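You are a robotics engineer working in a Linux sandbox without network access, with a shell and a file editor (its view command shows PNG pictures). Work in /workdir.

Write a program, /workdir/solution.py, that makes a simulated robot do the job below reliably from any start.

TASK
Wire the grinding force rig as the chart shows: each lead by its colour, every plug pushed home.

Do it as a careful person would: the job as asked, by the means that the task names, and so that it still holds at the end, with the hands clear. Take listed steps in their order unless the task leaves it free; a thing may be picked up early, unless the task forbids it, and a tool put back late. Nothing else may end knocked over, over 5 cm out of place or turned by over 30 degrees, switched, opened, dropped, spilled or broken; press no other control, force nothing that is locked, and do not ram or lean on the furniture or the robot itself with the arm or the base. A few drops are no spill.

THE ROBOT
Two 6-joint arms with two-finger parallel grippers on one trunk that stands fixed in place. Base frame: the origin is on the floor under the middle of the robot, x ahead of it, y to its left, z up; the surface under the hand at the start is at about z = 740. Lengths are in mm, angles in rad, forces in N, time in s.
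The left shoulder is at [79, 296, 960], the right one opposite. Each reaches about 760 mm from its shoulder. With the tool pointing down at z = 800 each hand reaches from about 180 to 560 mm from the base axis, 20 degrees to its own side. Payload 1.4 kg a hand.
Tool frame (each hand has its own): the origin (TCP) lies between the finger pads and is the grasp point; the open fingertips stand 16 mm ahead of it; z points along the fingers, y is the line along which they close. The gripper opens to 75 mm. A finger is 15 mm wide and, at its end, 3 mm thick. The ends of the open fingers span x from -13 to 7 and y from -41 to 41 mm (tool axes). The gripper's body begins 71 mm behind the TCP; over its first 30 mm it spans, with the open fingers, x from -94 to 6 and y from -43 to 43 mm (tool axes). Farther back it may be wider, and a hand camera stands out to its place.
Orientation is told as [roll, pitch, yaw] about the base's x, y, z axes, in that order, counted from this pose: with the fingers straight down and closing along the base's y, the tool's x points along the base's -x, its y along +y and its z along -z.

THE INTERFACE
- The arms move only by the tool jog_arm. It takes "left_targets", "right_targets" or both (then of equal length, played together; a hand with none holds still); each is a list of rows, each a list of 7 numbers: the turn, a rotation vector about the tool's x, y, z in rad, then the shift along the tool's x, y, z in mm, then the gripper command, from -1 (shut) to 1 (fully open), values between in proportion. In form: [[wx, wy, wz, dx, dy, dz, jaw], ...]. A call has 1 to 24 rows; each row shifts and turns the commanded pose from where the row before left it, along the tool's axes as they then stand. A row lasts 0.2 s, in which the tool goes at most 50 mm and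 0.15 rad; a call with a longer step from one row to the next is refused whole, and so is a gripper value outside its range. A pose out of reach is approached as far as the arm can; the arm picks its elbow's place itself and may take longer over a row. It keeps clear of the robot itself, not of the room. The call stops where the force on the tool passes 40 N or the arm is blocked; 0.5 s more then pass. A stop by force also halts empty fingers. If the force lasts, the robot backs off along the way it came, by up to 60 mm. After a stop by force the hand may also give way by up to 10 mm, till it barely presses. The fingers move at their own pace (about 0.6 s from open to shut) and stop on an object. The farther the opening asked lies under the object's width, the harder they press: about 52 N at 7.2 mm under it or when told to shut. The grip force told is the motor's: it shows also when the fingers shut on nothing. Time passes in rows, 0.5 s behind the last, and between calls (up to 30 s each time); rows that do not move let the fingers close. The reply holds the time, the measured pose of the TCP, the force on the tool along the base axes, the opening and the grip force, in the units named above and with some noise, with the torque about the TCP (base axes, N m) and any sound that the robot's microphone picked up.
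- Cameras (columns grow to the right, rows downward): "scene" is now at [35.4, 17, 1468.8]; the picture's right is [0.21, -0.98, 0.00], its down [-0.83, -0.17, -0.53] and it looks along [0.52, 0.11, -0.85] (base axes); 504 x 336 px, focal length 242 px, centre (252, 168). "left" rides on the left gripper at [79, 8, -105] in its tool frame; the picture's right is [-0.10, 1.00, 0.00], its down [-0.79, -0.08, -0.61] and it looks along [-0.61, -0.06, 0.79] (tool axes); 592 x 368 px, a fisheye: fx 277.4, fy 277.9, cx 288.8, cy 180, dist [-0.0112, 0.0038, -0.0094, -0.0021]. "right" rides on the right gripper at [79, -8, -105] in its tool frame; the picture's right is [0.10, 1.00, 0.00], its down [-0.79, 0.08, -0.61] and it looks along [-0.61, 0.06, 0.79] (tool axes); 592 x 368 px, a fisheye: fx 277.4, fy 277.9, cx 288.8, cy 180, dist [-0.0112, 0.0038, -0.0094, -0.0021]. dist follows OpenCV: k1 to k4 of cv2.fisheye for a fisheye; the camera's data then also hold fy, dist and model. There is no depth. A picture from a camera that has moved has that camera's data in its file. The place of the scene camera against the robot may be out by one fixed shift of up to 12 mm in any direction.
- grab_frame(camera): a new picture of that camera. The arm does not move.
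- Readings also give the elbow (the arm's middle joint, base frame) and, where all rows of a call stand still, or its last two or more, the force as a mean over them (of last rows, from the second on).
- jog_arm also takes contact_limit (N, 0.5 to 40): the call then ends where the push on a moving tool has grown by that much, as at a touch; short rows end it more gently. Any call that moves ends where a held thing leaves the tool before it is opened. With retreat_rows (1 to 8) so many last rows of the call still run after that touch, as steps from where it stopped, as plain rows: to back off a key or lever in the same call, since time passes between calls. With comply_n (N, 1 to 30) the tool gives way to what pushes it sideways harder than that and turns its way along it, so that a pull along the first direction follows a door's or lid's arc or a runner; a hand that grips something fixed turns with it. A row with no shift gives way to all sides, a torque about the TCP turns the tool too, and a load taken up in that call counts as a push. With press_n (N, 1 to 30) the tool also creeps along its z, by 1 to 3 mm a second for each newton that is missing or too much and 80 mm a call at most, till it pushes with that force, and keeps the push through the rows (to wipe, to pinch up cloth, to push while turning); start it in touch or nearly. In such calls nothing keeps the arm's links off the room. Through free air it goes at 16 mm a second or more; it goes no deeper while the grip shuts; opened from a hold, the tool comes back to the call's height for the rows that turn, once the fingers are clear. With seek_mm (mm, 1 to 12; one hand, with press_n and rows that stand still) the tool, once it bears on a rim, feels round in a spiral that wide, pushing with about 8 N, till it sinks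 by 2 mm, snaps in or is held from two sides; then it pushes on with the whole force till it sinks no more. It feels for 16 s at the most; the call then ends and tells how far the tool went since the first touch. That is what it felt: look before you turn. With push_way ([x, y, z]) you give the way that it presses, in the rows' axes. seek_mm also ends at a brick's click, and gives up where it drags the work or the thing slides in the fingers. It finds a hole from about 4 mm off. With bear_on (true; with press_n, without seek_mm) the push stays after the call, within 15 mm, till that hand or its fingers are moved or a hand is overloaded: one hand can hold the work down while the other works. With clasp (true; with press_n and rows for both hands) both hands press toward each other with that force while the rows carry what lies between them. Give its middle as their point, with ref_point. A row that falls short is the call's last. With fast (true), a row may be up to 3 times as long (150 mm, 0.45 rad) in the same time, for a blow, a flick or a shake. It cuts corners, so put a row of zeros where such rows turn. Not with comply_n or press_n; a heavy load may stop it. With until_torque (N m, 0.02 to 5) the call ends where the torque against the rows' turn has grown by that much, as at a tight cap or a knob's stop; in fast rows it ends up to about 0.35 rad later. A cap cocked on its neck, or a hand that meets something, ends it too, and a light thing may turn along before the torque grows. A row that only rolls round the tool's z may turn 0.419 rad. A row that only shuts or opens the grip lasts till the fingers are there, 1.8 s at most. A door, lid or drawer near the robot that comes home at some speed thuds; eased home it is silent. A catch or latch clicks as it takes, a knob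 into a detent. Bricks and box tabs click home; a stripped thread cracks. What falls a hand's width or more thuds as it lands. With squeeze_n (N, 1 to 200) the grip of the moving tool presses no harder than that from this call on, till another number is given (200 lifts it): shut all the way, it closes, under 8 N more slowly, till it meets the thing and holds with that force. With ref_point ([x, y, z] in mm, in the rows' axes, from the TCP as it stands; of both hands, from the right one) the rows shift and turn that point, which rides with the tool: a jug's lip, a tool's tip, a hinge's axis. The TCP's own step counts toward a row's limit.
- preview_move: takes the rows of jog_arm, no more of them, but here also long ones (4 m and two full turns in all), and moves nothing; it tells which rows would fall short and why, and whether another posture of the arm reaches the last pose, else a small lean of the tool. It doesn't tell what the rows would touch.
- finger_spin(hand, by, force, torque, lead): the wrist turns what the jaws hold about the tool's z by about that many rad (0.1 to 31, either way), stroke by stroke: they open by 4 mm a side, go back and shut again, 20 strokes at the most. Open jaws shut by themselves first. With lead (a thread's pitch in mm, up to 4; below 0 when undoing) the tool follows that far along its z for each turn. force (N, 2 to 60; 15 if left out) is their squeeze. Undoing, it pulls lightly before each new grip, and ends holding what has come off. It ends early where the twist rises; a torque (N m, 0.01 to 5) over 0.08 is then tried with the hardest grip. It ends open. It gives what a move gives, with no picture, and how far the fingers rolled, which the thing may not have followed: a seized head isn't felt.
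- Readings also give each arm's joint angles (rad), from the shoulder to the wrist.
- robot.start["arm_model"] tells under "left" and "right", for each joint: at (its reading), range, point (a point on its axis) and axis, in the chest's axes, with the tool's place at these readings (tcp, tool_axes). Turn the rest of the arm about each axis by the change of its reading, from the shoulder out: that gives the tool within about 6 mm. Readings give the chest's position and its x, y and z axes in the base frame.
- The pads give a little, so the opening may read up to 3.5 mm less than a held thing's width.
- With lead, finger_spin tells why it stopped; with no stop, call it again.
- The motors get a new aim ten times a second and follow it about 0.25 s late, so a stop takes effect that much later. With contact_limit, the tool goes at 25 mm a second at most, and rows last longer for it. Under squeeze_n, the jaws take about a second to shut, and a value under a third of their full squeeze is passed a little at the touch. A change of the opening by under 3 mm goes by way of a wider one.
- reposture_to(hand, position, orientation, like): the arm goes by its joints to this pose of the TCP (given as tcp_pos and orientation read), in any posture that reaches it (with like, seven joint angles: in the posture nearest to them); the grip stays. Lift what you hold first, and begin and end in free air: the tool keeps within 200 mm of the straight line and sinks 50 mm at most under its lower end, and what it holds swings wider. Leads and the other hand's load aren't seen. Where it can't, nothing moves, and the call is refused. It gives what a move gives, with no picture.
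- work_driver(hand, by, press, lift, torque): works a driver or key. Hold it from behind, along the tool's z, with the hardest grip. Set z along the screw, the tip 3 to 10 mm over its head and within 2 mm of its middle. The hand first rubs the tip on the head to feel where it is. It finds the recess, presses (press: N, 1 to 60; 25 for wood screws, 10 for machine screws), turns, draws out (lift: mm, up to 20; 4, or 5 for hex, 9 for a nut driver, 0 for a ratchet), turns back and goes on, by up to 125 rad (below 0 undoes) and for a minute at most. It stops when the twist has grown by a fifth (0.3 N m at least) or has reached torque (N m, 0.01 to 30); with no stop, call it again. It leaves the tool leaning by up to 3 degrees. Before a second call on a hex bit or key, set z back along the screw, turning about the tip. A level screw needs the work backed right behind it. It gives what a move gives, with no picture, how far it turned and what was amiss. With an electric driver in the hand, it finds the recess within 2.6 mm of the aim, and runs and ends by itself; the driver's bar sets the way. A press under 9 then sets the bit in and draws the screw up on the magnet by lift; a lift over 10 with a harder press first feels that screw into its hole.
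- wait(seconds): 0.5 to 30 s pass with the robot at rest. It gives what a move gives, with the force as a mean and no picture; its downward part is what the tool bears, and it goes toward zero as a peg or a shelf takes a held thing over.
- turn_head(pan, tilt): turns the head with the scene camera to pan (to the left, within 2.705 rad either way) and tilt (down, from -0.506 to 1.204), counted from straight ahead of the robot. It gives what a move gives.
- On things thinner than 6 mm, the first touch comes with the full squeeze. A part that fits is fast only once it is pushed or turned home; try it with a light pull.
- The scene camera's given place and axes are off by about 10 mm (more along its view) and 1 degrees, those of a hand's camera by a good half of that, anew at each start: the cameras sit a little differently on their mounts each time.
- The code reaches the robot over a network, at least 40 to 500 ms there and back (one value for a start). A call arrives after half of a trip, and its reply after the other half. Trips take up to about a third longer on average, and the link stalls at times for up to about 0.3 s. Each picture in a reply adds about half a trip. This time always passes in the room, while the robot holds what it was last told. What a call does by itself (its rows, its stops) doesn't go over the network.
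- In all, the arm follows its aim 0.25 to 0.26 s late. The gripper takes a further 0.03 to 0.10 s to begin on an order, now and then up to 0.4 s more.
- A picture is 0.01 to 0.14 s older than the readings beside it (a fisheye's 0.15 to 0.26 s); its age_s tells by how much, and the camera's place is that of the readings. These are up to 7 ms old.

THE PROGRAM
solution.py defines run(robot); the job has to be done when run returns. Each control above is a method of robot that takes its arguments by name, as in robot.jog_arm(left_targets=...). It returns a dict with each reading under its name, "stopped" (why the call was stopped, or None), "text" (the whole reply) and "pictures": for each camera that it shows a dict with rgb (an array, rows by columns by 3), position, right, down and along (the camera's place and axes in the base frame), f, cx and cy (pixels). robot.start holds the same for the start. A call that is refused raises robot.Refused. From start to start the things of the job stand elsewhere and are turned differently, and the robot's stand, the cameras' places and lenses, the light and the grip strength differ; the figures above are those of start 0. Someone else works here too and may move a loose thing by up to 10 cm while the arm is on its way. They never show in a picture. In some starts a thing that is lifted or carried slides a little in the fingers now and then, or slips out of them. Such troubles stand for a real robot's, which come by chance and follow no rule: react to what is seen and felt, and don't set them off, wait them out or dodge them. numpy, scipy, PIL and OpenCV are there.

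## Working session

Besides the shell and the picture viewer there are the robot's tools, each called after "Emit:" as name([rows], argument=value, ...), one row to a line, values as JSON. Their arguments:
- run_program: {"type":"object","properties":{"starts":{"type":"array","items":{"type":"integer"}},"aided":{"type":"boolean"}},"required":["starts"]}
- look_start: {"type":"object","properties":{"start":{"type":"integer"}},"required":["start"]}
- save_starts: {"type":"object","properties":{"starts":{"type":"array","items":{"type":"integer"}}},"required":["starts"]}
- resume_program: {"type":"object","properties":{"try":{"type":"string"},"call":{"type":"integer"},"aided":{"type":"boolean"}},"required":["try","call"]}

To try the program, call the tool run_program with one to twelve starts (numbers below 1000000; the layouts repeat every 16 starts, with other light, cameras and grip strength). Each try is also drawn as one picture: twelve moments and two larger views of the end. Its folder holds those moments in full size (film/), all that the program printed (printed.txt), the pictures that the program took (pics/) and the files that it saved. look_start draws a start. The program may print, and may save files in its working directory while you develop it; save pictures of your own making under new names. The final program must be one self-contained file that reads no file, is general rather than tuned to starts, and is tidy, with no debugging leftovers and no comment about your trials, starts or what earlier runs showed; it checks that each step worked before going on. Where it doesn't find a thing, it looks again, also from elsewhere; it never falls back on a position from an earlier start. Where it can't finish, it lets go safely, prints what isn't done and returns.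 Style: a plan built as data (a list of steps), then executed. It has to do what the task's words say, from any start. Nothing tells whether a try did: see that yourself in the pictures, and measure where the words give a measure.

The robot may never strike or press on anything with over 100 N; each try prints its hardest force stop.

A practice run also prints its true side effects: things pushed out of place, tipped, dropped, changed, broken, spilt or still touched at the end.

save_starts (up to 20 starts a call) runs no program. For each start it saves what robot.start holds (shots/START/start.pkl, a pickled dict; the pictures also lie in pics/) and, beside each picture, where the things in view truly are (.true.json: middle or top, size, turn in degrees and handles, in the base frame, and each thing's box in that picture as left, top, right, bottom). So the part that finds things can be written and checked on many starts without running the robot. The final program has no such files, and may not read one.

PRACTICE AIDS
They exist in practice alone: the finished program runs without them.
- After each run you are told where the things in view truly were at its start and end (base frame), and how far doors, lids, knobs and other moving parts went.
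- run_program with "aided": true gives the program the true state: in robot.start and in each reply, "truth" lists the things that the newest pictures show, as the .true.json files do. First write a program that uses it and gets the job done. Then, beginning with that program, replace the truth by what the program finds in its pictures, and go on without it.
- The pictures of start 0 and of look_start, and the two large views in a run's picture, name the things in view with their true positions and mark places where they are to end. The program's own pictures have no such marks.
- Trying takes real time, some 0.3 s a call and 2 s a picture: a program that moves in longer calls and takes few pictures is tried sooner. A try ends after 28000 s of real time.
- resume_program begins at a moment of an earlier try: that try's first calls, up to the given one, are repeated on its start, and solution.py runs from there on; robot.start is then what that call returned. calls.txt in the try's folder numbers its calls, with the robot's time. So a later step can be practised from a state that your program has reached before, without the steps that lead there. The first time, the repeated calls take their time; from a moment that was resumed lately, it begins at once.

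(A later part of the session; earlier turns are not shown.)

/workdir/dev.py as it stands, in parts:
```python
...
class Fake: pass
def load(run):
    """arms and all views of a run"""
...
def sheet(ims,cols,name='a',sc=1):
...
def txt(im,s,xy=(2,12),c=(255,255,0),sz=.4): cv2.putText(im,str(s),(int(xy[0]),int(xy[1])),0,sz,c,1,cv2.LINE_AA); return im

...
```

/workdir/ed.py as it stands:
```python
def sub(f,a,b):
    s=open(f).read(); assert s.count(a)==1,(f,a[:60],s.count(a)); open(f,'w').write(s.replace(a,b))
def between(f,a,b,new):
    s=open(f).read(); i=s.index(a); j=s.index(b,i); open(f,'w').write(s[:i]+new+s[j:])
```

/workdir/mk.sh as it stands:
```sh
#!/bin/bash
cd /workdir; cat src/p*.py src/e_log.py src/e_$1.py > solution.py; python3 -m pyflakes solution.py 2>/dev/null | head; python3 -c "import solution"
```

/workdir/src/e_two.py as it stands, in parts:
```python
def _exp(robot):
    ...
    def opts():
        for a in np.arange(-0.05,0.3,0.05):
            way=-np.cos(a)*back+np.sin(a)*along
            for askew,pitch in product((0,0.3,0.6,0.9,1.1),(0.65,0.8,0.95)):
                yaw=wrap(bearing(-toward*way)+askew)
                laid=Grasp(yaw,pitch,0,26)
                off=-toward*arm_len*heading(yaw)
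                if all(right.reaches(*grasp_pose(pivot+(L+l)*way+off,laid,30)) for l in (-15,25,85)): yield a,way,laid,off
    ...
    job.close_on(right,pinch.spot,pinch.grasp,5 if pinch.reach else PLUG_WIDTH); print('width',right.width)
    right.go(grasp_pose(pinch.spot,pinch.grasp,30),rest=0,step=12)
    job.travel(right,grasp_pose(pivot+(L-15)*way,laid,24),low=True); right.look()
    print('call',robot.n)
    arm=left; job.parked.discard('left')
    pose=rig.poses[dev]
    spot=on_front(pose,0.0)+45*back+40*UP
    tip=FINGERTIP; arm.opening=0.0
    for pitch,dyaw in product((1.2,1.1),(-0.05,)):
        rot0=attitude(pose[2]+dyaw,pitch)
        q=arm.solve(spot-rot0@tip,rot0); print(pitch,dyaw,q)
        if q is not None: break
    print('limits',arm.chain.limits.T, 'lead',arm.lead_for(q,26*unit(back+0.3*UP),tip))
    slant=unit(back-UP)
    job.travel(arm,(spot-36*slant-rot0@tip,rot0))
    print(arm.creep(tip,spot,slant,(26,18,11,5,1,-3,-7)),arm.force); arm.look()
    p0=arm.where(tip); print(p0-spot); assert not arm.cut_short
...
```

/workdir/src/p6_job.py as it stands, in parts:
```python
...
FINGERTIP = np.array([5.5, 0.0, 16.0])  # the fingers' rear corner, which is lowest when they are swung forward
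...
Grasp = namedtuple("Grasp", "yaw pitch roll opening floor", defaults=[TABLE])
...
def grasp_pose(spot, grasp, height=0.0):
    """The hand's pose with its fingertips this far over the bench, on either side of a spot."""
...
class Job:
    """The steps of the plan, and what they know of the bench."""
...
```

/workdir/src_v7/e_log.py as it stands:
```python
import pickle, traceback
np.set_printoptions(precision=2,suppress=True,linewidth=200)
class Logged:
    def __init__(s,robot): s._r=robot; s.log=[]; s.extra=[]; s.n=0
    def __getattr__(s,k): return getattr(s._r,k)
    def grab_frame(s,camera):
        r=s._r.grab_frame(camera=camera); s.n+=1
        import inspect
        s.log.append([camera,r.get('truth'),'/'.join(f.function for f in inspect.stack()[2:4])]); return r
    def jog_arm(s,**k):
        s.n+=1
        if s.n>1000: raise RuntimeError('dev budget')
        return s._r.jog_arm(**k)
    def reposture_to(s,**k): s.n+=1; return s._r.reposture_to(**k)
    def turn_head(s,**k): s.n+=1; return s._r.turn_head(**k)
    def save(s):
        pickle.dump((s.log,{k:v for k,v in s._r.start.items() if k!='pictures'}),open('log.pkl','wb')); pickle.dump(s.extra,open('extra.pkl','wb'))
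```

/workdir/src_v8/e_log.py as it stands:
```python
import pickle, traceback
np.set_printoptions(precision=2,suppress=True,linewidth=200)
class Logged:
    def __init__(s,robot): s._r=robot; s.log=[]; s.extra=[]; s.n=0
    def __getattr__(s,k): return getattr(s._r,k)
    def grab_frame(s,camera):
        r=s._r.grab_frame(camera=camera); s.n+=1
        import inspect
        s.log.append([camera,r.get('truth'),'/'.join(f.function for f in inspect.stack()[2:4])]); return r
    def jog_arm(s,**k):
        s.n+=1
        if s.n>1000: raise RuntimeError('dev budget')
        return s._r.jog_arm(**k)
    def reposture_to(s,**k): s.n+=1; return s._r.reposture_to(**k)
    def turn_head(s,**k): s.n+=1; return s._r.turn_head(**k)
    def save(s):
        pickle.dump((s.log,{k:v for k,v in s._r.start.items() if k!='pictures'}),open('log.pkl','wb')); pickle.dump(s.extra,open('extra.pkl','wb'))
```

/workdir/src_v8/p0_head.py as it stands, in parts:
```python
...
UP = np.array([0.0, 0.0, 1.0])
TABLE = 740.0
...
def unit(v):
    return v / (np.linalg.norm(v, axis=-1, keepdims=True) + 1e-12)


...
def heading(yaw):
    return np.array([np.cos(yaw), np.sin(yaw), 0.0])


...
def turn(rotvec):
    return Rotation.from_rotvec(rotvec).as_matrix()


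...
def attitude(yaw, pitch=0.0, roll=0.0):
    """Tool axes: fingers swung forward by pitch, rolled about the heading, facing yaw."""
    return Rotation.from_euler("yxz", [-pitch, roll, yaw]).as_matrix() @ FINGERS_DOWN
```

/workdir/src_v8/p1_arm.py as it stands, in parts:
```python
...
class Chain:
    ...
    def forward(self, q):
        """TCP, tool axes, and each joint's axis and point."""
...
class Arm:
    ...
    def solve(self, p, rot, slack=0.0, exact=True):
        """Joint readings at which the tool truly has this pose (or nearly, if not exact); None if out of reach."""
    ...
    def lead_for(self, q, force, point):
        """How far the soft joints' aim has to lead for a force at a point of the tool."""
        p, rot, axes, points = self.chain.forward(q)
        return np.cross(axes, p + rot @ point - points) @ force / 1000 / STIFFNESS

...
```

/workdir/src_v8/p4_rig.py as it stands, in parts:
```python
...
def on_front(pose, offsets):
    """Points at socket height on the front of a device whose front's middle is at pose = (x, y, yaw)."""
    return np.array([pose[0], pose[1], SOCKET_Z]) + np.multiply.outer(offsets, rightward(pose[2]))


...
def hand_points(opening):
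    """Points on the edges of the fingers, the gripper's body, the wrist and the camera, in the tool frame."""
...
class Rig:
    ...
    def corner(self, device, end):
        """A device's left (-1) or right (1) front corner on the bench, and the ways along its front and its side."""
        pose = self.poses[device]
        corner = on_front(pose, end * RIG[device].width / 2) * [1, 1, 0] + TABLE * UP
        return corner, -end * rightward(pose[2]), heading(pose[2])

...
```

```bash
cd /workdir && cp solution_v8.py solution.py; grep -v "   lag" runs/080_start4/trace.txt | cut -c1-260 | tail -n +8
```

```text
way -0.05 [-0.86 -0.5  -0.  ] 238.83272173884978 [338.61 255.81 746.  ] [269.49 215.54 746.  ] Grasp(yaw=np.float64(1.4275633236779033), pitch=0.65, roll=0, opening=26, floor=740.0)
   down 0 0 1.2 -2 [0.3 0.  2.1] [-1.47 -4.07 -9.83] 0.3
   down 0 0 1.4 -2 [1.3 1.5 4.6] [ -4.83  -8.17 -13.03] 0.3
width 11.9
call 57
1.2 -0.05 [-0.02  0.66  2.11 -0.86  2.03  0.23]
limits [[-2.58 -1.54  0.74 -1.54  0.03 -2.06]
 [ 3.02  2.06  2.86  1.54  3.11  2.06]] lead [-0.07 -0.08 -0.12 -0.43  0.1  -0.  ]
      ! 58 left hand out of reach, approached as far as the arm can: row 18 (row 18: the arm would meet the other arm; short by 25.0 mm and 0.052 rad)
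      ! 59 left hand out of reach, approached as far as the arm can: row 1 (row 1: the arm would meet the other arm; short by 24.0 mm and 0.0 rad)
      ! 60 left hand out of reach, approached as far as the arm can: row 1 (row 1: the arm would meet the other arm; short by 22.0 mm and 0.0 rad)
      ! 61 left hand out of reach, approached as far as the arm can: row 1 (row 1: the arm would meet the other arm; short by 21.0 mm and 0.0 rad)
      ! 62 left hand out of reach, approached as far as the arm can: row 1 (row 1: the arm would meet the other arm; short by 20.0 mm and 0.0 rad)
      ! 63 left hand out of reach, approached as far as the arm can: row 1 (row 1: the arm would meet the other arm; short by 20.0 mm and 0.0 rad)
      ! 64 left hand out of reach, approached as far as the arm can: row 1 (row 1: the arm would meet the other arm; short by 19.0 mm and 0.0 rad)
      ! 65 left hand out of reach, approached as far as the arm can: row 1 (row 1: the arm would meet the other arm; short by 20.0 mm and 0.0 rad)
(np.float64(57.104797584640224), np.float64(22.46818145618188)) [-2.2 -0.7  0.3]
[-44.25  -2.5   32.42]
```

```bash
cd /workdir && cat > t_two2.py <<'E'
from dev import *
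st=pickle.load(open('/workdir/shots/4/start.pkl','rb'))
rb=Fake(); rb.start=st; rb.n=0; rb.log=[]; rb.extra=[]; rb.out=sys.stdout; job=Job(rb); R=job.arms['right']; L=job.arms['left']; rig=job.rig
rig.poses={'force plate':np.array([559.93,355.83,0.58]),'amplifier':np.array([526.45,121.88,-0.01])}
pose=rig.poses['force plate']; corner,along,back=rig.corner('force plate',-1)
spot=on_front(pose,0.0)+45*back+40*UP
def links(arm,q):
    tcp,rot,_,P=arm.chain.forward(q); P=np.vstack([P[2:],tcp+rot@[-44,0,-85],tcp+rot@arm.mount[0]])
    return np.vstack([np.linspace(a,b,6) for a,b in zip(P,P[1:])])
def gap(ql,qr): return np.linalg.norm(links(L,ql)[:,None]-links(R,qr),axis=2).min()
def left(pitch,dyaw,g): 
    rot=attitude(pose[2]+dyaw,pitch); return L.solve(spot-g*unit(back-UP)-rot@FINGERTIP,rot)
def right(a,yaw,p,l=-15,h=24):
    way=-np.cos(a)*back+np.sin(a)*along
    return R.solve(*grasp_pose(corner+40*along+6*UP+(238+l)*way-25*heading(yaw),Grasp(yaw,p,0,26),h))
for name,l,r in (('071 bad31',(1.2,0,45),(-0.3,1.38,0.8,-15,30)),('075 bad19',(1.2,-0.15,45),(-0.2,1.475,0.8)),('076 ok',(1.1,-0.3,36),(-0.2,1.28,0.8)),('080 bad25',(1.2,-0.05,36),(-0.05,1.43,0.65)),('069 ok',(1.2,0,45),(0.3,0.875,0.65,-15,30)),('pv ok',(1.2,0.2,45),(-0.2,1.4,0.8,-10,22))):
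    qr=right(*r); print(name,None if qr is None else (round(gap(left(*l),qr)),round(gap(left(*l[:2],0),qr))))
for a in (-0.2,-0.1,-0.05,0,0.1):
    for p in (0.65,0.8,0.95,1.1,1.2):
        o=[]
        for yaw in (0.6,0.8,1.0,1.2,1.4,1.6):
            qs=[right(a,yaw,p,l) for l in (-15,30,80)]
            if all(q is not None for q in qs): o.append((yaw,round(min(gap(left(1.2,0,g),q) for q in qs for g in (0,36)))))
        print(a,p,o)
E
python3 t_two2.py
```

```text
071 bad31 (91, 100)
075 bad19 (103, 118)
076 ok (140, 147)
080 bad25 (93, 105)
069 ok (120, 134)
pv ok (112, 117)
-0.2 0.65 []
-0.2 0.8 [(1.4, 104), (1.6, 91)]
-0.2 0.95 [(1.4, 131), (1.6, 119)]
-0.2 1.1 [(1.4, 160), (1.6, 148)]
-0.2 1.2 [(1.4, 173), (1.6, 159)]
-0.1 0.65 [(1.4, 86)]
-0.1 0.8 [(1.4, 114), (1.6, 106)]
-0.1 0.95 [(1.4, 144), (1.6, 135)]
-0.1 1.1 [(1.4, 170), (1.6, 160)]
-0.1 1.2 [(1.4, 179), (1.6, 165)]
-0.05 0.65 [(1.4, 91)]
-0.05 0.8 [(1.4, 121), (1.6, 114)]
-0.05 0.95 [(1.4, 150), (1.6, 143)]
-0.05 1.1 [(1.4, 173), (1.6, 163)]
-0.05 1.2 [(1.4, 182), (1.6, 168)]
0 0.65 [(1.2, 102), (1.4, 97), (1.6, 93)]
0 0.8 [(1.2, 132), (1.4, 127), (1.6, 122)]
0 0.95 [(1.4, 157), (1.6, 152)]
0 1.1 [(1.4, 177), (1.6, 166)]
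0 1.2 [(1.2, 193), (1.4, 184), (1.6, 171)]
0.1 0.65 [(1.2, 111), (1.4, 111), (1.6, 110)]
0.1 0.8 [(1.2, 142), (1.4, 141), (1.6, 140)]
0.1 0.95 [(1.2, 172), (1.4, 169), (1.6, 163)]
0.1 1.1 [(1.2, 189), (1.4, 183), (1.6, 172)]
0.1 1.2 [(1.2, 198), (1.4, 189), (1.6, 178)]
```

```bash
cd /workdir && python3 - <<'E'
from ed import *
f='src/e_two.py'
sub(f,"product((1.2,1.1),(-0.05,))","product((1.2,1.1),(0,))")
sub(f,"np.arange(-0.05,0.3,0.05)","np.arange(-0.15,0.3,0.05)")
sub(f,"(0.65,0.8,0.95))","(0.98,))")
sub(f,"(0,0.3,0.6,0.9,1.1)","(0,0.3,0.6,0.8,0.9,1.0,1.1)")
E
./mk.sh two
```

```text
(no output)
```

Emit:
run_program(starts=[4], aided=true)

```text
start 4: the program ran to its end; ended at 150 s after 122 calls; force stops 0; side effects: none; picture: runs/081_start4/film.png
truly, at the start (base frame, mm): red lead middle [523.0, 335.0, 742.0]; red plug middle [565.0, 536.0, 746.0], turned -11.0 degrees; red plug middle [481.0, 135.0, 746.0], turned -12.0 degrees; green lead middle [419.0, 265.0, 742.0]; green plug middle [420.0, 469.0, 746.0], turned 0.0 degrees; green plug middle [418.0, 60.0, 746.0], turned 0.0 degrees; blue lead middle [354.0, 337.0, 742.0]; blue plug middle [392.0, 538.0, 746.0], turned -11.0 degrees; blue plug middle [315.0, 136.0, 746.0], turned -11.0 degrees; white lead middle [350.0, -122.0, 742.0]; white plug middle [343.0, 22.0, 746.0], turned 3.0 degrees; white plug middle [358.0, -267.0, 746.0], turned 3.0 degrees; yellow lead middle [385.0, -54.0, 742.0]; yellow plug middle [375.0, 90.0, 746.0], turned 4.0 degrees; yellow plug middle [394.0, -199.0, 746.0], turned 4.0 degrees; logger middle [576.0, -83.0, 782.0], turned -87.0 degrees
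truly, at the end (base frame, mm): red lead middle [402.0, 364.0, 745.0]; red plug middle [545.0, 474.0, 748.0], turned -5.0 degrees; red plug middle [259.0, 241.0, 747.0], turned 176.0 degrees; green lead middle [419.0, 265.0, 742.0]; green plug middle [420.0, 469.0, 746.0], turned 0.0 degrees; green plug middle [418.0, 60.0, 746.0], turned 0.0 degrees; blue lead middle [354.0, 337.0, 742.0]; blue plug middle [392.0, 538.0, 746.0], turned -11.0 degrees; blue plug middle [315.0, 136.0, 746.0], turned -11.0 degrees; white lead middle [350.0, -122.0, 742.0]; white plug middle [343.0, 22.0, 746.0], turned 3.0 degrees; white plug middle [358.0, -267.0, 746.0], turned 3.0 degrees; yellow lead middle [385.0, -54.0, 742.0]; yellow plug middle [375.0, 90.0, 746.0], turned 4.0 degrees; yellow plug middle [394.0, -199.0, 746.0], turned 4.0 degrees; force plate middle [606.0, 389.0, 790.0], turned -55.0 degrees
```

```bash
cd /workdir && cp solution_v8.py solution.py; grep -v "   lag" runs/081_start4/trace.txt | cut -c1-260 | tail -n +8
```

```text
way -0.15 [-0.91 -0.42 -0.  ] 238.42245997112957 [328.58 275.42 746.  ] [255.9  241.98 746.  ] Grasp(yaw=np.float64(1.431274413435399), pitch=0.98, roll=0, opening=26, floor=740.0)
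   down 0 0 1.7 -2 [-3.5 -4.6  2.3] [ 2.44 -1.73 -8.84] 0.0
   down 0 0 1.6 -2 [-0.6 -0.2  4.6] [ -2.6   -6.79 -12.67] 0.0
width 11.9
call 57
1.2 0 [-0.01  0.67  2.09 -0.82  2.09  0.27]
limits [[-2.58 -1.54  0.74 -1.54  0.03 -2.06]
 [ 3.02  2.06  2.86  1.54  3.11  2.06]] lead [-0.07 -0.08 -0.12 -0.43  0.09  0.  ]
(np.float64(3.859570874975469), np.float64(3.226589176990311)) [-7.1 -3.1  5.4]
[ 4.44 -0.01 -0.74]
  push 5 None [0.28 0.17 1.28] [-6.5 -2.9  1.4] 7.0 22 [([607.0, 389.0, 790.0], -56.0, 1), [337.0, 267.0, 771.0]]
  push 10 None [ 1.49 -0.93  2.3 ] [-9.9 -4.5 -0.3] 10.7 23 [([607.0, 389.0, 791.0], -56.0, 1), [337.0, 267.0, 771.0]]
  push 15 None [ 2.36 -1.46  3.1 ] [-11.3  -7.7  -1. ] 13.7 24 [([607.0, 389.0, 791.0], -56.0, 1), [337.0, 267.0, 771.0]]
  push 19 None [ 3.37 -2.27  4.07] [-13.   -9.4  -1.8] 16.0 25 [([607.0, 389.0, 791.0], -56.0, 1), [337.0, 267.0, 771.0]]
  push 22 None [ 4.13 -2.26  4.39] [-17.1 -10.8  -1. ] 20.2 26 [([607.0, 389.0, 791.0], -56.0, 1), [336.0, 267.0, 771.0]]
  push 24 None [ 4.59 -2.67  4.66] [-17.9 -11.5  -0.4] 21.3 27 [([607.0, 389.0, 791.0], -56.0, 1), [336.0, 267.0, 771.0]]
  push 26 None [ 4.91 -2.75  5.44] [-22.4 -13.2  -0.3] 26.0 28 [([607.0, 389.0, 791.0], -56.0, 1), [336.0, 267.0, 771.0]]
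  push 27.5 None [ 4.98 -2.83  5.59] [-22.7 -13.1  -0.2] 26.2 29 [([607.0, 389.0, 791.0], -56.0, 1), [336.0, 267.0, 771.0]]
  pull 2 push 27.5 22.2 [ 2.2  2.3 -1.2] 11.5 None | [ 5.22 -2.83  5.76] [-21.1 -13.3  -0.8] 30 [([607.0, 389.0, 791.0], -56.0, 2), [317.0, 255.0, 750.0]]
  pull 2 push 27.5 30.9 [ 3.1  3.1 -1.2] 11.5 None | [ 5.32 -2.69  5.8 ] [-22.3 -13.1  -0.2] 31 [([607.0, 389.0, 791.0], -56.0, 2), [311.0, 251.0, 762.0]]
  pull 2 push 27.5 34.2 [ 3.8  4.2 -2.4] 11.5 None | [ 5.44 -2.77  5.85] [-22.3 -13.3  -0.3] 32 [([608.0, 389.0, 791.0], -56.0, 2), [310.0, 248.0, 764.0]]
  pull 2 push 27.5 45.2 [ 2.   2.  -1.7] 11.5 None | [ 5.1  -2.76  6.03] [-23.8 -14.3   1.9] 33 [([607.0, 389.0, 791.0], -55.0, 2), [298.0, 245.0, 760.0]]
  pull 2 push 27.5 48.8 [ 3.8  3.1 -2.5] 11.5 None | [ 5.24 -3.    5.93] [-23.1 -13.9  -0.2] 34 [([607.0, 389.0, 791.0], -55.0, 2), [296.0, 243.0, 765.0]]
  pull 2 push 27.5 50.5 [ 4.3  3.9 -1.4] 11.5 None | [ 5.24 -3.    5.93] [-23.2 -14.1   0.4] 35 [([607.0, 389.0, 791.0], -55.0, 2), [295.0, 241.0, 766.0]]
  pull 4 push 27.5 57.9 [ 4.4  3.2 -1.9] 11.5 None | [ 5.24 -3.01  6.  ] [-23.2 -14.2   1. ] 36 [([607.0, 389.0, 791.0], -55.0, 2), [288.0, 239.0, 762.0]]
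  pull 4 push 27.5 67.1 [ 4.6  4.8 -1.6] 11.5 None | [ 5.24 -3.01  6.  ] [-22.6 -13.7  -0.3] 37 [([607.0, 389.0, 791.0], -55.0, 2), [279.0, 236.0, 761.0]]
  pull 4 push 27.5 75.4 [ 4.3  3.3 -1.8] 11.5 None | [ 5.32 -2.95  6.02] [-22.7 -14.1   0.3] 38 [([607.0, 389.0, 791.0], -55.0, 2), [272.0, 233.0, 762.0]]
  pull 4 push 27.5 91.2 [ 2.3  2.1 -1.6] 11.5 None | [ 5.18 -3.01  5.95] [-23.7 -14.6  -0.9] 39 [([607.0, 389.0, 791.0], -55.0, 2), [256.0, 225.0, 756.0]]
  pull 4 push 27.5 101.8 [ 4.   4.3 -2. ] 11.5 None | [ 5.39 -3.02  5.97] [-23.9 -14.3   0.5] 40 [([607.0, 389.0, 791.0], -55.0, 2), [247.0, 222.0, 761.0]]
   relocate force plate
   moved [0.31 1.07 0.02]
DONE True pose [0.31 1.07 0.02] corner -0.7116088981101154 -0.6492078045586861 pic 44
```

```bash
cd /workdir && python3 - <<'E'
from dev import *
fs=sorted(glob.glob('/workdir/runs/081_start4/pics/*.png'))[3:]
ims=[txt(np.ascontiguousarray(cv2.imread(fs[k])[::-1,::-1,::-1]).copy(),k) for k in (20,41,42,44)]
sheet(ims,2,sc=1.2)
E
```

```text
(no output)
```

View /workdir/v/a.png

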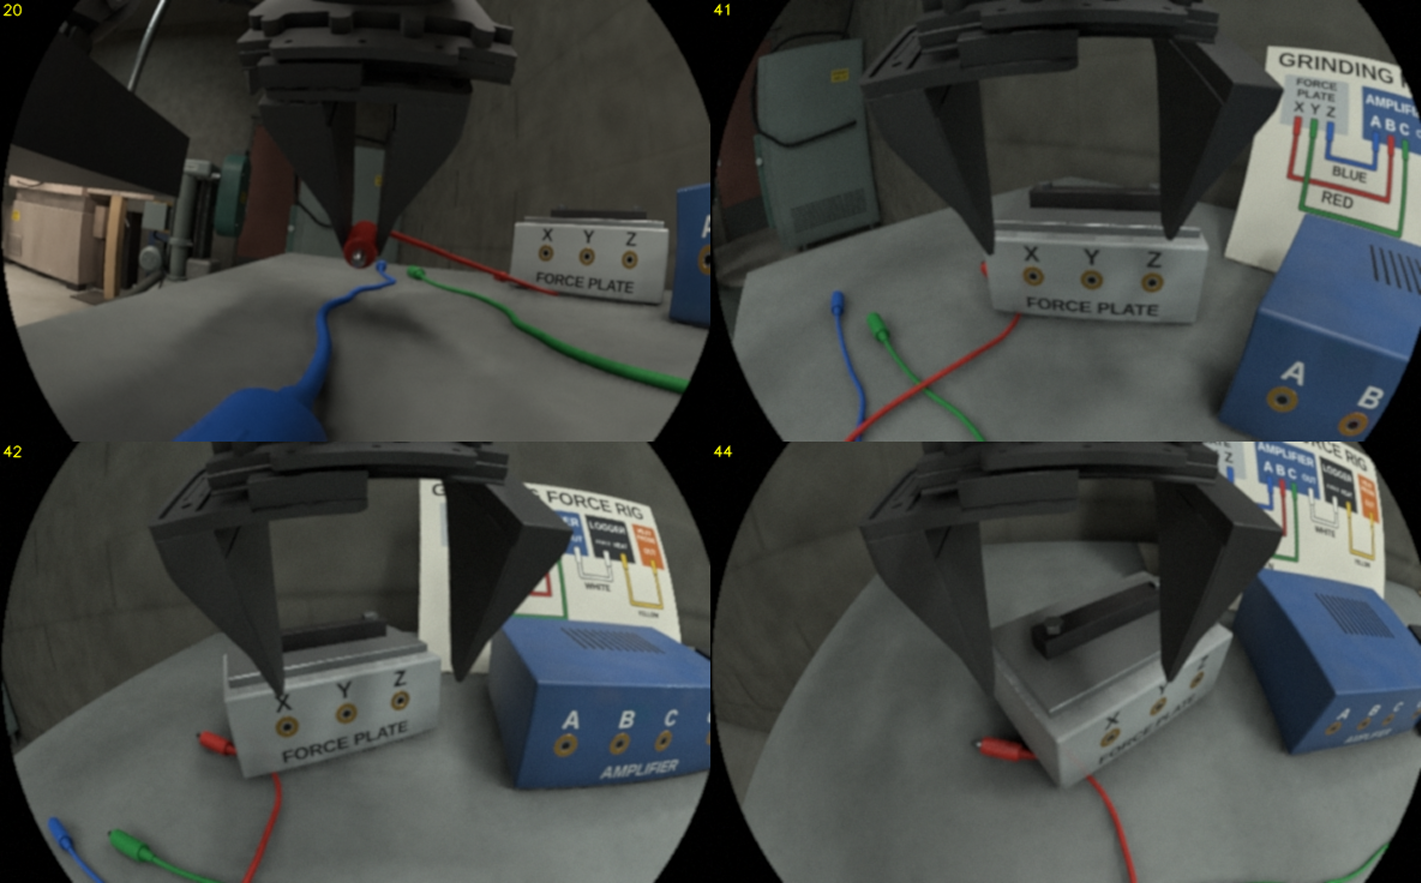

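```bash
cd /workdir && python3 - <<'E'
from dev import *
ims=[]
for r in ('081','080','076','075'):
    f=sorted(glob.glob(f'/workdir/runs/{r}_start4/pics/*_right.png'))[-1]
    im=cv2.imread(f)[::-1,::-1,::-1].astype(float)
    ims.append(cv2.resize((im[205:275,400:580]*1.5).clip(0,255).astype(np.uint8),None,fx=4,fy=4,interpolation=cv2.INTER_CUBIC))
sheet(ims,2)
E
```

```text
(no output)
```

View /workdir/v/a.png

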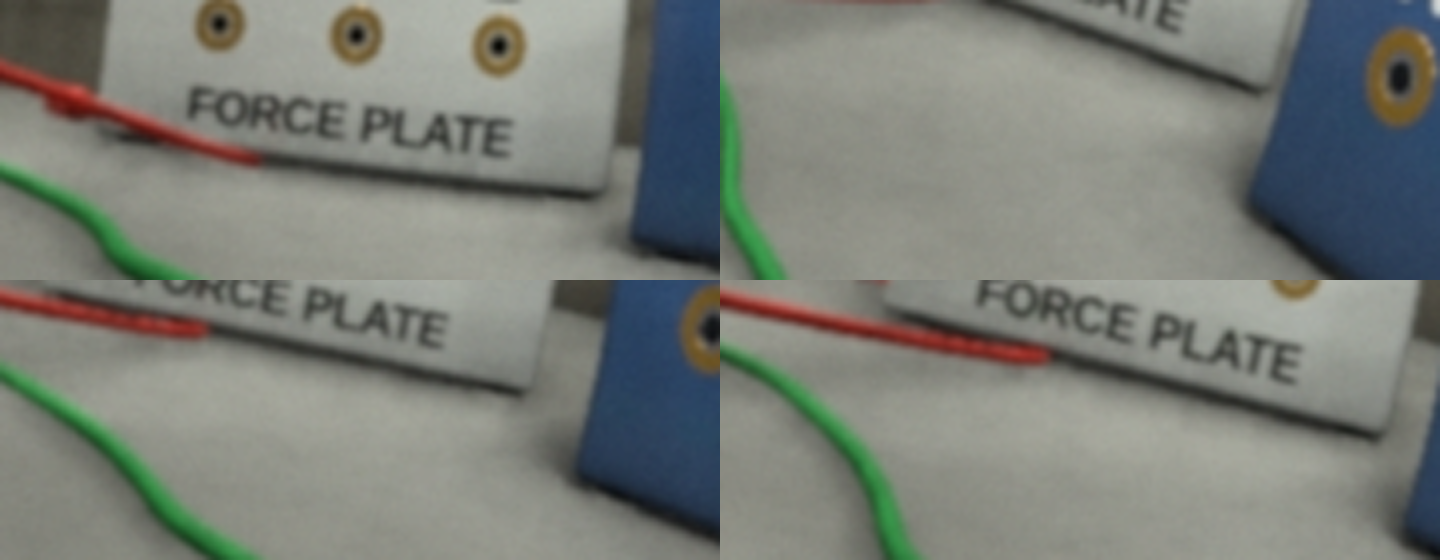

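```bash
cd /workdir && grep push runs/070_start4/trace.txt | cut -c1-150; cat > t_tip.py <<'E'
from dev import *
from scipy.optimize import fsolve
st=pickle.load(open('/workdir/shots/4/start.pkl','rb'))
rb=Fake(); rb.start=st; rb.n=0; rb.log=[]; rb.extra=[]; rb.out=sys.stdout; job=Job(rb); L=job.arms['left']; rig=job.rig
rig.poses={'force plate':np.array([559.93,355.83,0.58]),'amplifier':np.array([526.45,121.88,-0.01])}
pose=rig.poses['force plate']; corner,along,back=rig.corner('force plate',-1)
spot=on_front(pose,0.0)+45*back+42*UP; hinge=on_front(pose,0.0)+104*back-40*UP
axis=np.cross(UP,back)
def study(rot,tip,F):
    q0=L.solve(spot-rot@tip,rot)
    if q0 is None: return None
    p0,r0=L.chain.forward(q0)[:2]; c0=p0+r0@tip
    lead=L.lead_for(q0,F,tip); cmd=q0+lead; x=np.r_[q0,F]; out=[]
    for th in (0,0.05,0.1,0.2):
        R=turn(axis*th); c=c0+(R-np.eye(3))@(spot-hinge)
        def f(x):
            p,r=L.chain.forward(x[:6])[:2]
            return np.r_[(cmd-x[:6]-L.lead_for(x[:6],x[6:],tip))*100,p+r@tip-c]
        x=fsolve(f,x); out.append((np.cross(R@(spot-hinge),x[6:])@axis,(R.T@x[6:])@back,(R.T@x[6:])[2]))
    out=np.array(out); pts=np.array([p0+hand_points(0)@r0.T])
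    return q0,lead,(out[0,0]-out[1:,0])/[0.05,0.1,0.2],out[2,1:],pts[...,2].min()-TABLE
if __name__=='__main__':
  for pitch,roll,dyaw in product((1.2,1.35,1.5),(0,1.5,-1.5,2.0,-2.0),(-0.2,0,0.2,0.4)):
    rot=attitude(pose[2]+dyaw,pitch)@turn(np.array([0,0,roll]))
    r=study(rot,np.array([0.5,0,16.]),32*back)
    if r and r[4]>3: print(pitch,roll,dyaw,'lead',r[1],'k',r[2].round(),'F@.1',r[3].round(1),'low',round(r[4]),'q',r[0])
E
python3 t_tip.py
```

```text
  push 5 None [ 0.7  -0.17  1.23] [-5.4 -2.6 -0.9] 5.9 22 [([607.0, 388.0, 790.0], -56.0, 1), [395.0, 180.0, 761.0]]
  push 10 None [ 1.64 -0.66  2.14] [-7.  -5.6 -0.3] 8.9 23 [([607.0, 389.0, 790.0], -56.0, 1), [395.0, 180.0, 761.0]]
  push 15 None [ 3.24 -1.45  3.5 ] [-12.6  -7.2   0.2] 14.5 24 [([607.0, 389.0, 791.0], -56.0, 1), [395.0, 180.0, 762.0]]
  push 19 None [ 4.33 -2.23  4.01] [-16.7  -9.1  -0.4] 19.0 25 [([607.0, 389.0, 791.0], -56.0, 1), [395.0, 180.0, 762.0]]
  push 22 None [ 4.81 -2.5   4.32] [-18.4 -10.8   1.3] 21.3 26 [([607.0, 389.0, 791.0], -56.0, 1), [395.0, 180.0, 762.0]]
  push 24 None [ 5.06 -2.37  5.01] [-19.5 -11.8   0. ] 22.8 27 [([607.0, 389.0, 791.0], -56.0, 1), [395.0, 180.0, 762.0]]
  push 26 None [ 5.55 -2.67  5.49] [-19.9 -12.4  -1.6] 23.4 28 [([607.0, 389.0, 791.0], -56.0, 1), [395.0, 180.0, 762.0]]
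  push 27.5 None [ 6.06 -2.92  5.64] [-21.7 -14.5   0.4] 26.1 29 [([607.0, 389.0, 791.0], -56.0, 1), [395.0, 180.0, 762.0]]
  push 29 None [ 6.28 -3.09  5.97] [-22.6 -14.2  -0.8] 26.7 30 [([607.0, 389.0, 791.0], -56.0, 2), [395.0, 180.0, 762.0]]
  push 30.5 None [ 6.89 -3.08  6.61] [-24.5 -14.7  -0.3] 28.6 31 [([608.0, 389.0, 791.0], -56.0, 2), [395.0, 180.0, 762.0]]
  push 32 None [ 7.33 -3.16  7.03] [-22.6 -14.3  -1.2] 26.7 32 [([608.0, 389.0, 791.0], -56.0, 2), [395.0, 180.0, 762.0]]
  push 33.5 stopped in row 2 (left hand): the arm was blocked (hand on something outside); the commanded pose is now the measured one [ 1.07 -0.52  1.
  pull 2 push 0 8.4 [ 5.2  6.1 -2.5] 11.9 None | [ 0.89 -0.05  1.16] [-4.1 -1.5  1.4] 34 [([607.0, 389.0, 790.0], -56.0, 1), [391.0, 174.0, 753.0]]
  pull 2 push 0 9.0 [ 3.8  5.5 -1.2] 11.9 None | [0.84 0.25 0.99] [-3.4 -2.3  2.7] 35 [([607.0, 389.0, 790.0], -56.0, 1), [391.0, 174.0, 758.0]]
  pull 4 push 0 11.5 [ 5.8  7.7 -1.2] 11.9 None | [0.8  0.18 1.03] [-2.1 -2.6  1.4] 36 [([607.0, 389.0, 790.0], -56.0, 1), [391.0, 172.0, 758.0]]
  pull 6 push 0 13.3 [ 5.6  7.7 -0.6] 11.9 None | [0.8  0.18 1.03] [-3.7 -1.4  1.4] 37 [([607.0, 389.0, 790.0], -56.0, 1), [391.0, 172.0, 760.0]]
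  pull 8 push 0 15.0 [ 7.2  9.6 -1.6] 11.9 None | [0.83 0.23 1.04] [-2.5 -2.1  1.9] 38 [([607.0, 389.0, 790.0], -56.0, 1), [390.0, 171.0, 759.0]]
  pull 10 push 0 16.5 [ 6.7 12.6 -1.9] 11.9 None | [0.83 0.23 1.11] [-2.6 -1.7  0.7] 39 [([607.0, 389.0, 790.0], -56.0, 1), [389.0, 170.0, 757.0]]
1.2 0 -0.2 lead [-0.09 -0.05 -0.12 -0.37  0.15 -0.03] k [2304. 3136. 4924.] F@.1 [23.5  6.5] low 30 q [-0.06  0.69  2.11 -0.84  1.87  0.12]
1.2 0 0 lead [-0.09 -0.05 -0.11 -0.36  0.08  0.  ] k [1784. 2457. 3909.] F@.1 [24.9  5.7] low 30 q [ 0.01  0.71  2.03 -0.75  2.12  0.24]
1.2 0 0.2 lead [-0.09 -0.04 -0.11 -0.37  0.02  0.03] k [1137. 1635. 2701.] F@.1 [26.5  4.9] low 30 q [ 0.06  0.75  1.91 -0.57  2.34  0.39]
1.2 0 0.4 lead [-0.09 -0.04 -0.1  -0.38 -0.01  0.06] k [ 643. 1018. 1799.] F@.1 [27.7  4.3] low 30 q [ 0.1   0.8   1.74 -0.29  2.54  0.6 ]
1.2 1.5 -0.2 lead [-0.09 -0.04 -0.1  -0.25  0.02 -0.05] k [2992. 3653. 5038.] F@.1 [23.9  5.1] low 67 q [ 0.06  0.82  2.08 -0.93  1.98 -1.33]
1.2 1.5 0 lead [-0.09 -0.04 -0.1  -0.25 -0.07 -0.05] k [2033. 2503. 3488.] F@.1 [25.9  4.3] low 67 q [ 0.12  0.86  1.94 -0.77  2.21 -1.21]
1.2 1.5 0.2 lead [-0.09 -0.04 -0.09 -0.26 -0.13 -0.05] k [1474. 1808. 2489.] F@.1 [27.2  3.7] low 67 q [ 0.15  0.91  1.76 -0.54  2.42 -1.04]
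1.2 1.5 0.4 lead [-0.09 -0.04 -0.08 -0.28 -0.15 -0.04] k [1330. 1598. 2118.] F@.1 [27.7  3.3] low 67 q [ 0.17  1.    1.51 -0.19  2.59 -0.81]
1.2 -1.5 -0.2 lead [-0.09 -0.05 -0.12 -0.27  0.26  0.05] k [3611. 4528. 6443.] F@.1 [21.9  6.4] low 67 q [-0.16  0.78  2.21 -1.05  1.78  1.58]
1.2 -1.5 0 lead [-0.09 -0.05 -0.11 -0.27  0.17  0.05] k [4070. 4977. 6852.] F@.1 [21.3  6.4] low 67 q [-0.07  0.77  2.19 -0.99  2.05  1.7 ]
1.2 -1.5 0.2 lead [-0.09 -0.05 -0.11 -0.27  0.09  0.05] k [3327. 4093. 5695.] F@.1 [22.9  5.7] low 67 q [ 0.02  0.78  2.12 -0.83  2.3   1.86]
1.2 2.0 -0.2 lead [-0.09 -0.04 -0.1  -0.19  0.02 -0.03] k [3582. 4246. 5622.] F@.1 [23.4  4.8] low 37 q [ 0.06  0.88  2.1  -1.01  1.98 -1.83]
1.2 2.0 0 lead [-0.09 -0.04 -0.09 -0.2  -0.07 -0.05] k [2458. 2935. 3926.] F@.1 [25.5  4.1] low 37 q [ 0.12  0.91  1.97 -0.85  2.22 -1.7 ]
1.2 2.0 0.2 lead [-0.09 -0.04 -0.09 -0.21 -0.14 -0.06] k [1766. 2096. 2768.] F@.1 [27.   3.5] low 38 q [ 0.16  0.96  1.79 -0.6   2.43 -1.54]
1.2 2.0 0.4 lead [-0.09 -0.04 -0.08 -0.23 -0.17 -0.07] k [1608. 1864. 2357.] F@.1 [27.5  3.1] low 38 q [ 0.19  1.03  1.54 -0.24  2.6  -1.3 ]
1.35 0 -0.2 lead [-0.09 -0.05 -0.11 -0.27  0.13 -0.03] k [3959. 4844. 6681.] F@.1 [21.6  6.3] low 10 q [-0.05  0.78  2.17 -1.16  1.9   0.08]
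1.35 0 0 lead [-0.09 -0.05 -0.11 -0.26  0.04  0.  ] k [3108. 3832. 5358.] F@.1 [23.4  5.4] low 10 q [ 0.03  0.79  2.1  -1.07  2.16  0.15]
1.35 0 0.2 lead [-0.09 -0.04 -0.1  -0.26 -0.05  0.03] k [2059. 2580. 3687.] F@.1 [25.6  4.6] low 11 q [ 0.09  0.82  1.98 -0.92  2.41  0.25]
1.35 0 0.4 lead [-0.09 -0.04 -0.09 -0.28 -0.11  0.06] k [1351. 1712. 2465.] F@.1 [27.1  3.9] low 11 q [ 0.13  0.87  1.82 -0.66  2.64  0.42]
1.35 1.5 -0.2 lead [-0.09 -0.04 -0.09 -0.15 -0.01 -0.03] k [3766. 4395. 5686.] F@.1 [23.5  4.4] low 53 q [ 0.07  0.94  2.09 -1.23  2.01 -1.4 ]
1.35 1.5 0 lead [-0.09 -0.04 -0.09 -0.15 -0.11 -0.03] k [2542. 2996. 3941.] F@.1 [25.6  3.8] low 53 q [ 0.13  0.96  1.96 -1.08  2.26 -1.31]
1.35 1.5 0.2 lead [-0.09 -0.04 -0.08 -0.16 -0.2  -0.03] k [1714. 2016. 2642.] F@.1 [27.2  3.2] low 53 q [ 0.17  1.01  1.8  -0.88  2.49 -1.2 ]
1.35 1.5 0.4 lead [-0.09 -0.04 -0.08 -0.18 -0.26 -0.02] k [1444. 1649. 2060.] F@.1 [28.   2.8] low 54 q [ 0.19  1.07  1.57 -0.56  2.69 -1.02]
1.35 -1.5 -0.2 lead [-0.09 -0.05 -0.11 -0.16  0.26  0.03] k [4378. 5196. 6872.] F@.1 [21.9  5.3] low 53 q [-0.16  0.91  2.23 -1.35  1.79  1.55]
1.35 -1.5 0 lead [-0.09 -0.05 -0.1  -0.16  0.15  0.03] k [4902. 5712. 7353.] F@.1 [21.3  5.2] low 53 q [-0.06  0.9   2.21 -1.3   2.08  1.63]
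1.35 -1.5 0.2 lead [-0.09 -0.05 -0.1  -0.17  0.05  0.03] k [4198. 4903. 6348.] F@.1 [22.6  4.8] low 53 q [ 0.03  0.91  2.14 -1.17  2.36  1.73]
1.35 -1.5 0.4 lead [-0.09 -0.04 -0.09 -0.18 -0.05  0.03] k [2920. 3452. 4553.] F@.1 [24.8  4.2] low 54 q [ 0.1   0.91  2.02 -0.93  2.61  1.89]
1.35 2.0 -0.2 lead [-0.09 -0.04 -0.09 -0.09 -0.   -0.01] k [4162. 4761. 5973.] F@.1 [23.3  4. ] low 21 q [ 0.06  1.01  2.09 -1.3   2.   -1.9 ]
1.35 2.0 0 lead [-0.09 -0.04 -0.08 -0.1  -0.11 -0.03] k [2873. 3320. 4241.] F@.1 [25.4  3.5] low 21 q [ 0.13  1.03  1.97 -1.15  2.26 -1.81]
1.35 2.0 0.2 lead [-0.09 -0.04 -0.08 -0.11 -0.21 -0.04] k [1914. 2212. 2828.] F@.1 [27.1  3. ] low 22 q [ 0.17  1.07  1.8  -0.94  2.49 -1.7 ]
1.35 2.0 0.4 lead [-0.09 -0.04 -0.07 -0.13 -0.28 -0.05] k [1558. 1754. 2148.] F@.1 [28.   2.6] low 22 q [ 0.2   1.12  1.58 -0.62  2.69 -1.52]
1.5 1.5 0 lead [-0.09 -0.04 -0.08 -0.05 -0.14 -0.01] k [2900. 3328. 4201.] F@.1 [25.6  3.3] low 40 q [ 0.14  1.1   1.93 -1.38  2.29 -1.44]
1.5 1.5 0.2 lead [-0.09 -0.04 -0.07 -0.05 -0.25 -0.01] k [1787. 2080. 2691.] F@.1 [27.4  2.9] low 40 q [ 0.18  1.14  1.77 -1.23  2.53 -1.4 ]
1.5 1.5 0.4 lead [-0.09 -0.04 -0.07 -0.06 -0.35 -0.  ] k [1135. 1315. 1699.] F@.1 [28.6  2.5] low 41 q [ 0.2   1.2   1.57 -1.03  2.74 -1.33]
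1.5 -1.5 0.4 lead [-0.09 -0.04 -0.08 -0.06 -0.09  0.01] k [3378. 3860. 4837.] F@.1 [24.8  3.5] low 41 q [ 0.11  1.07  1.99 -1.35  2.66  1.64]
1.5 2.0 0 lead [-0.09 -0.04 -0.07  0.   -0.13 -0.01] k [3171. 3580. 4400.] F@.1 [25.5  3. ] low 7 q [ 0.13  1.18  1.91 -1.43  2.28 -1.94]
1.5 2.0 0.2 lead [-0.09 -0.04 -0.07 -0.   -0.24 -0.02] k [1988. 2280. 2883.] F@.1 [27.2  2.8] low 7 q [ 0.18  1.21  1.75 -1.28  2.52 -1.9 ]
1.5 2.0 0.4 lead [-0.09 -0.04 -0.06 -0.01 -0.35 -0.03] k [1231. 1414. 1802.] F@.1 [28.5  2.4] low 7 q [ 0.2   1.26  1.55 -1.07  2.74 -1.83]
```

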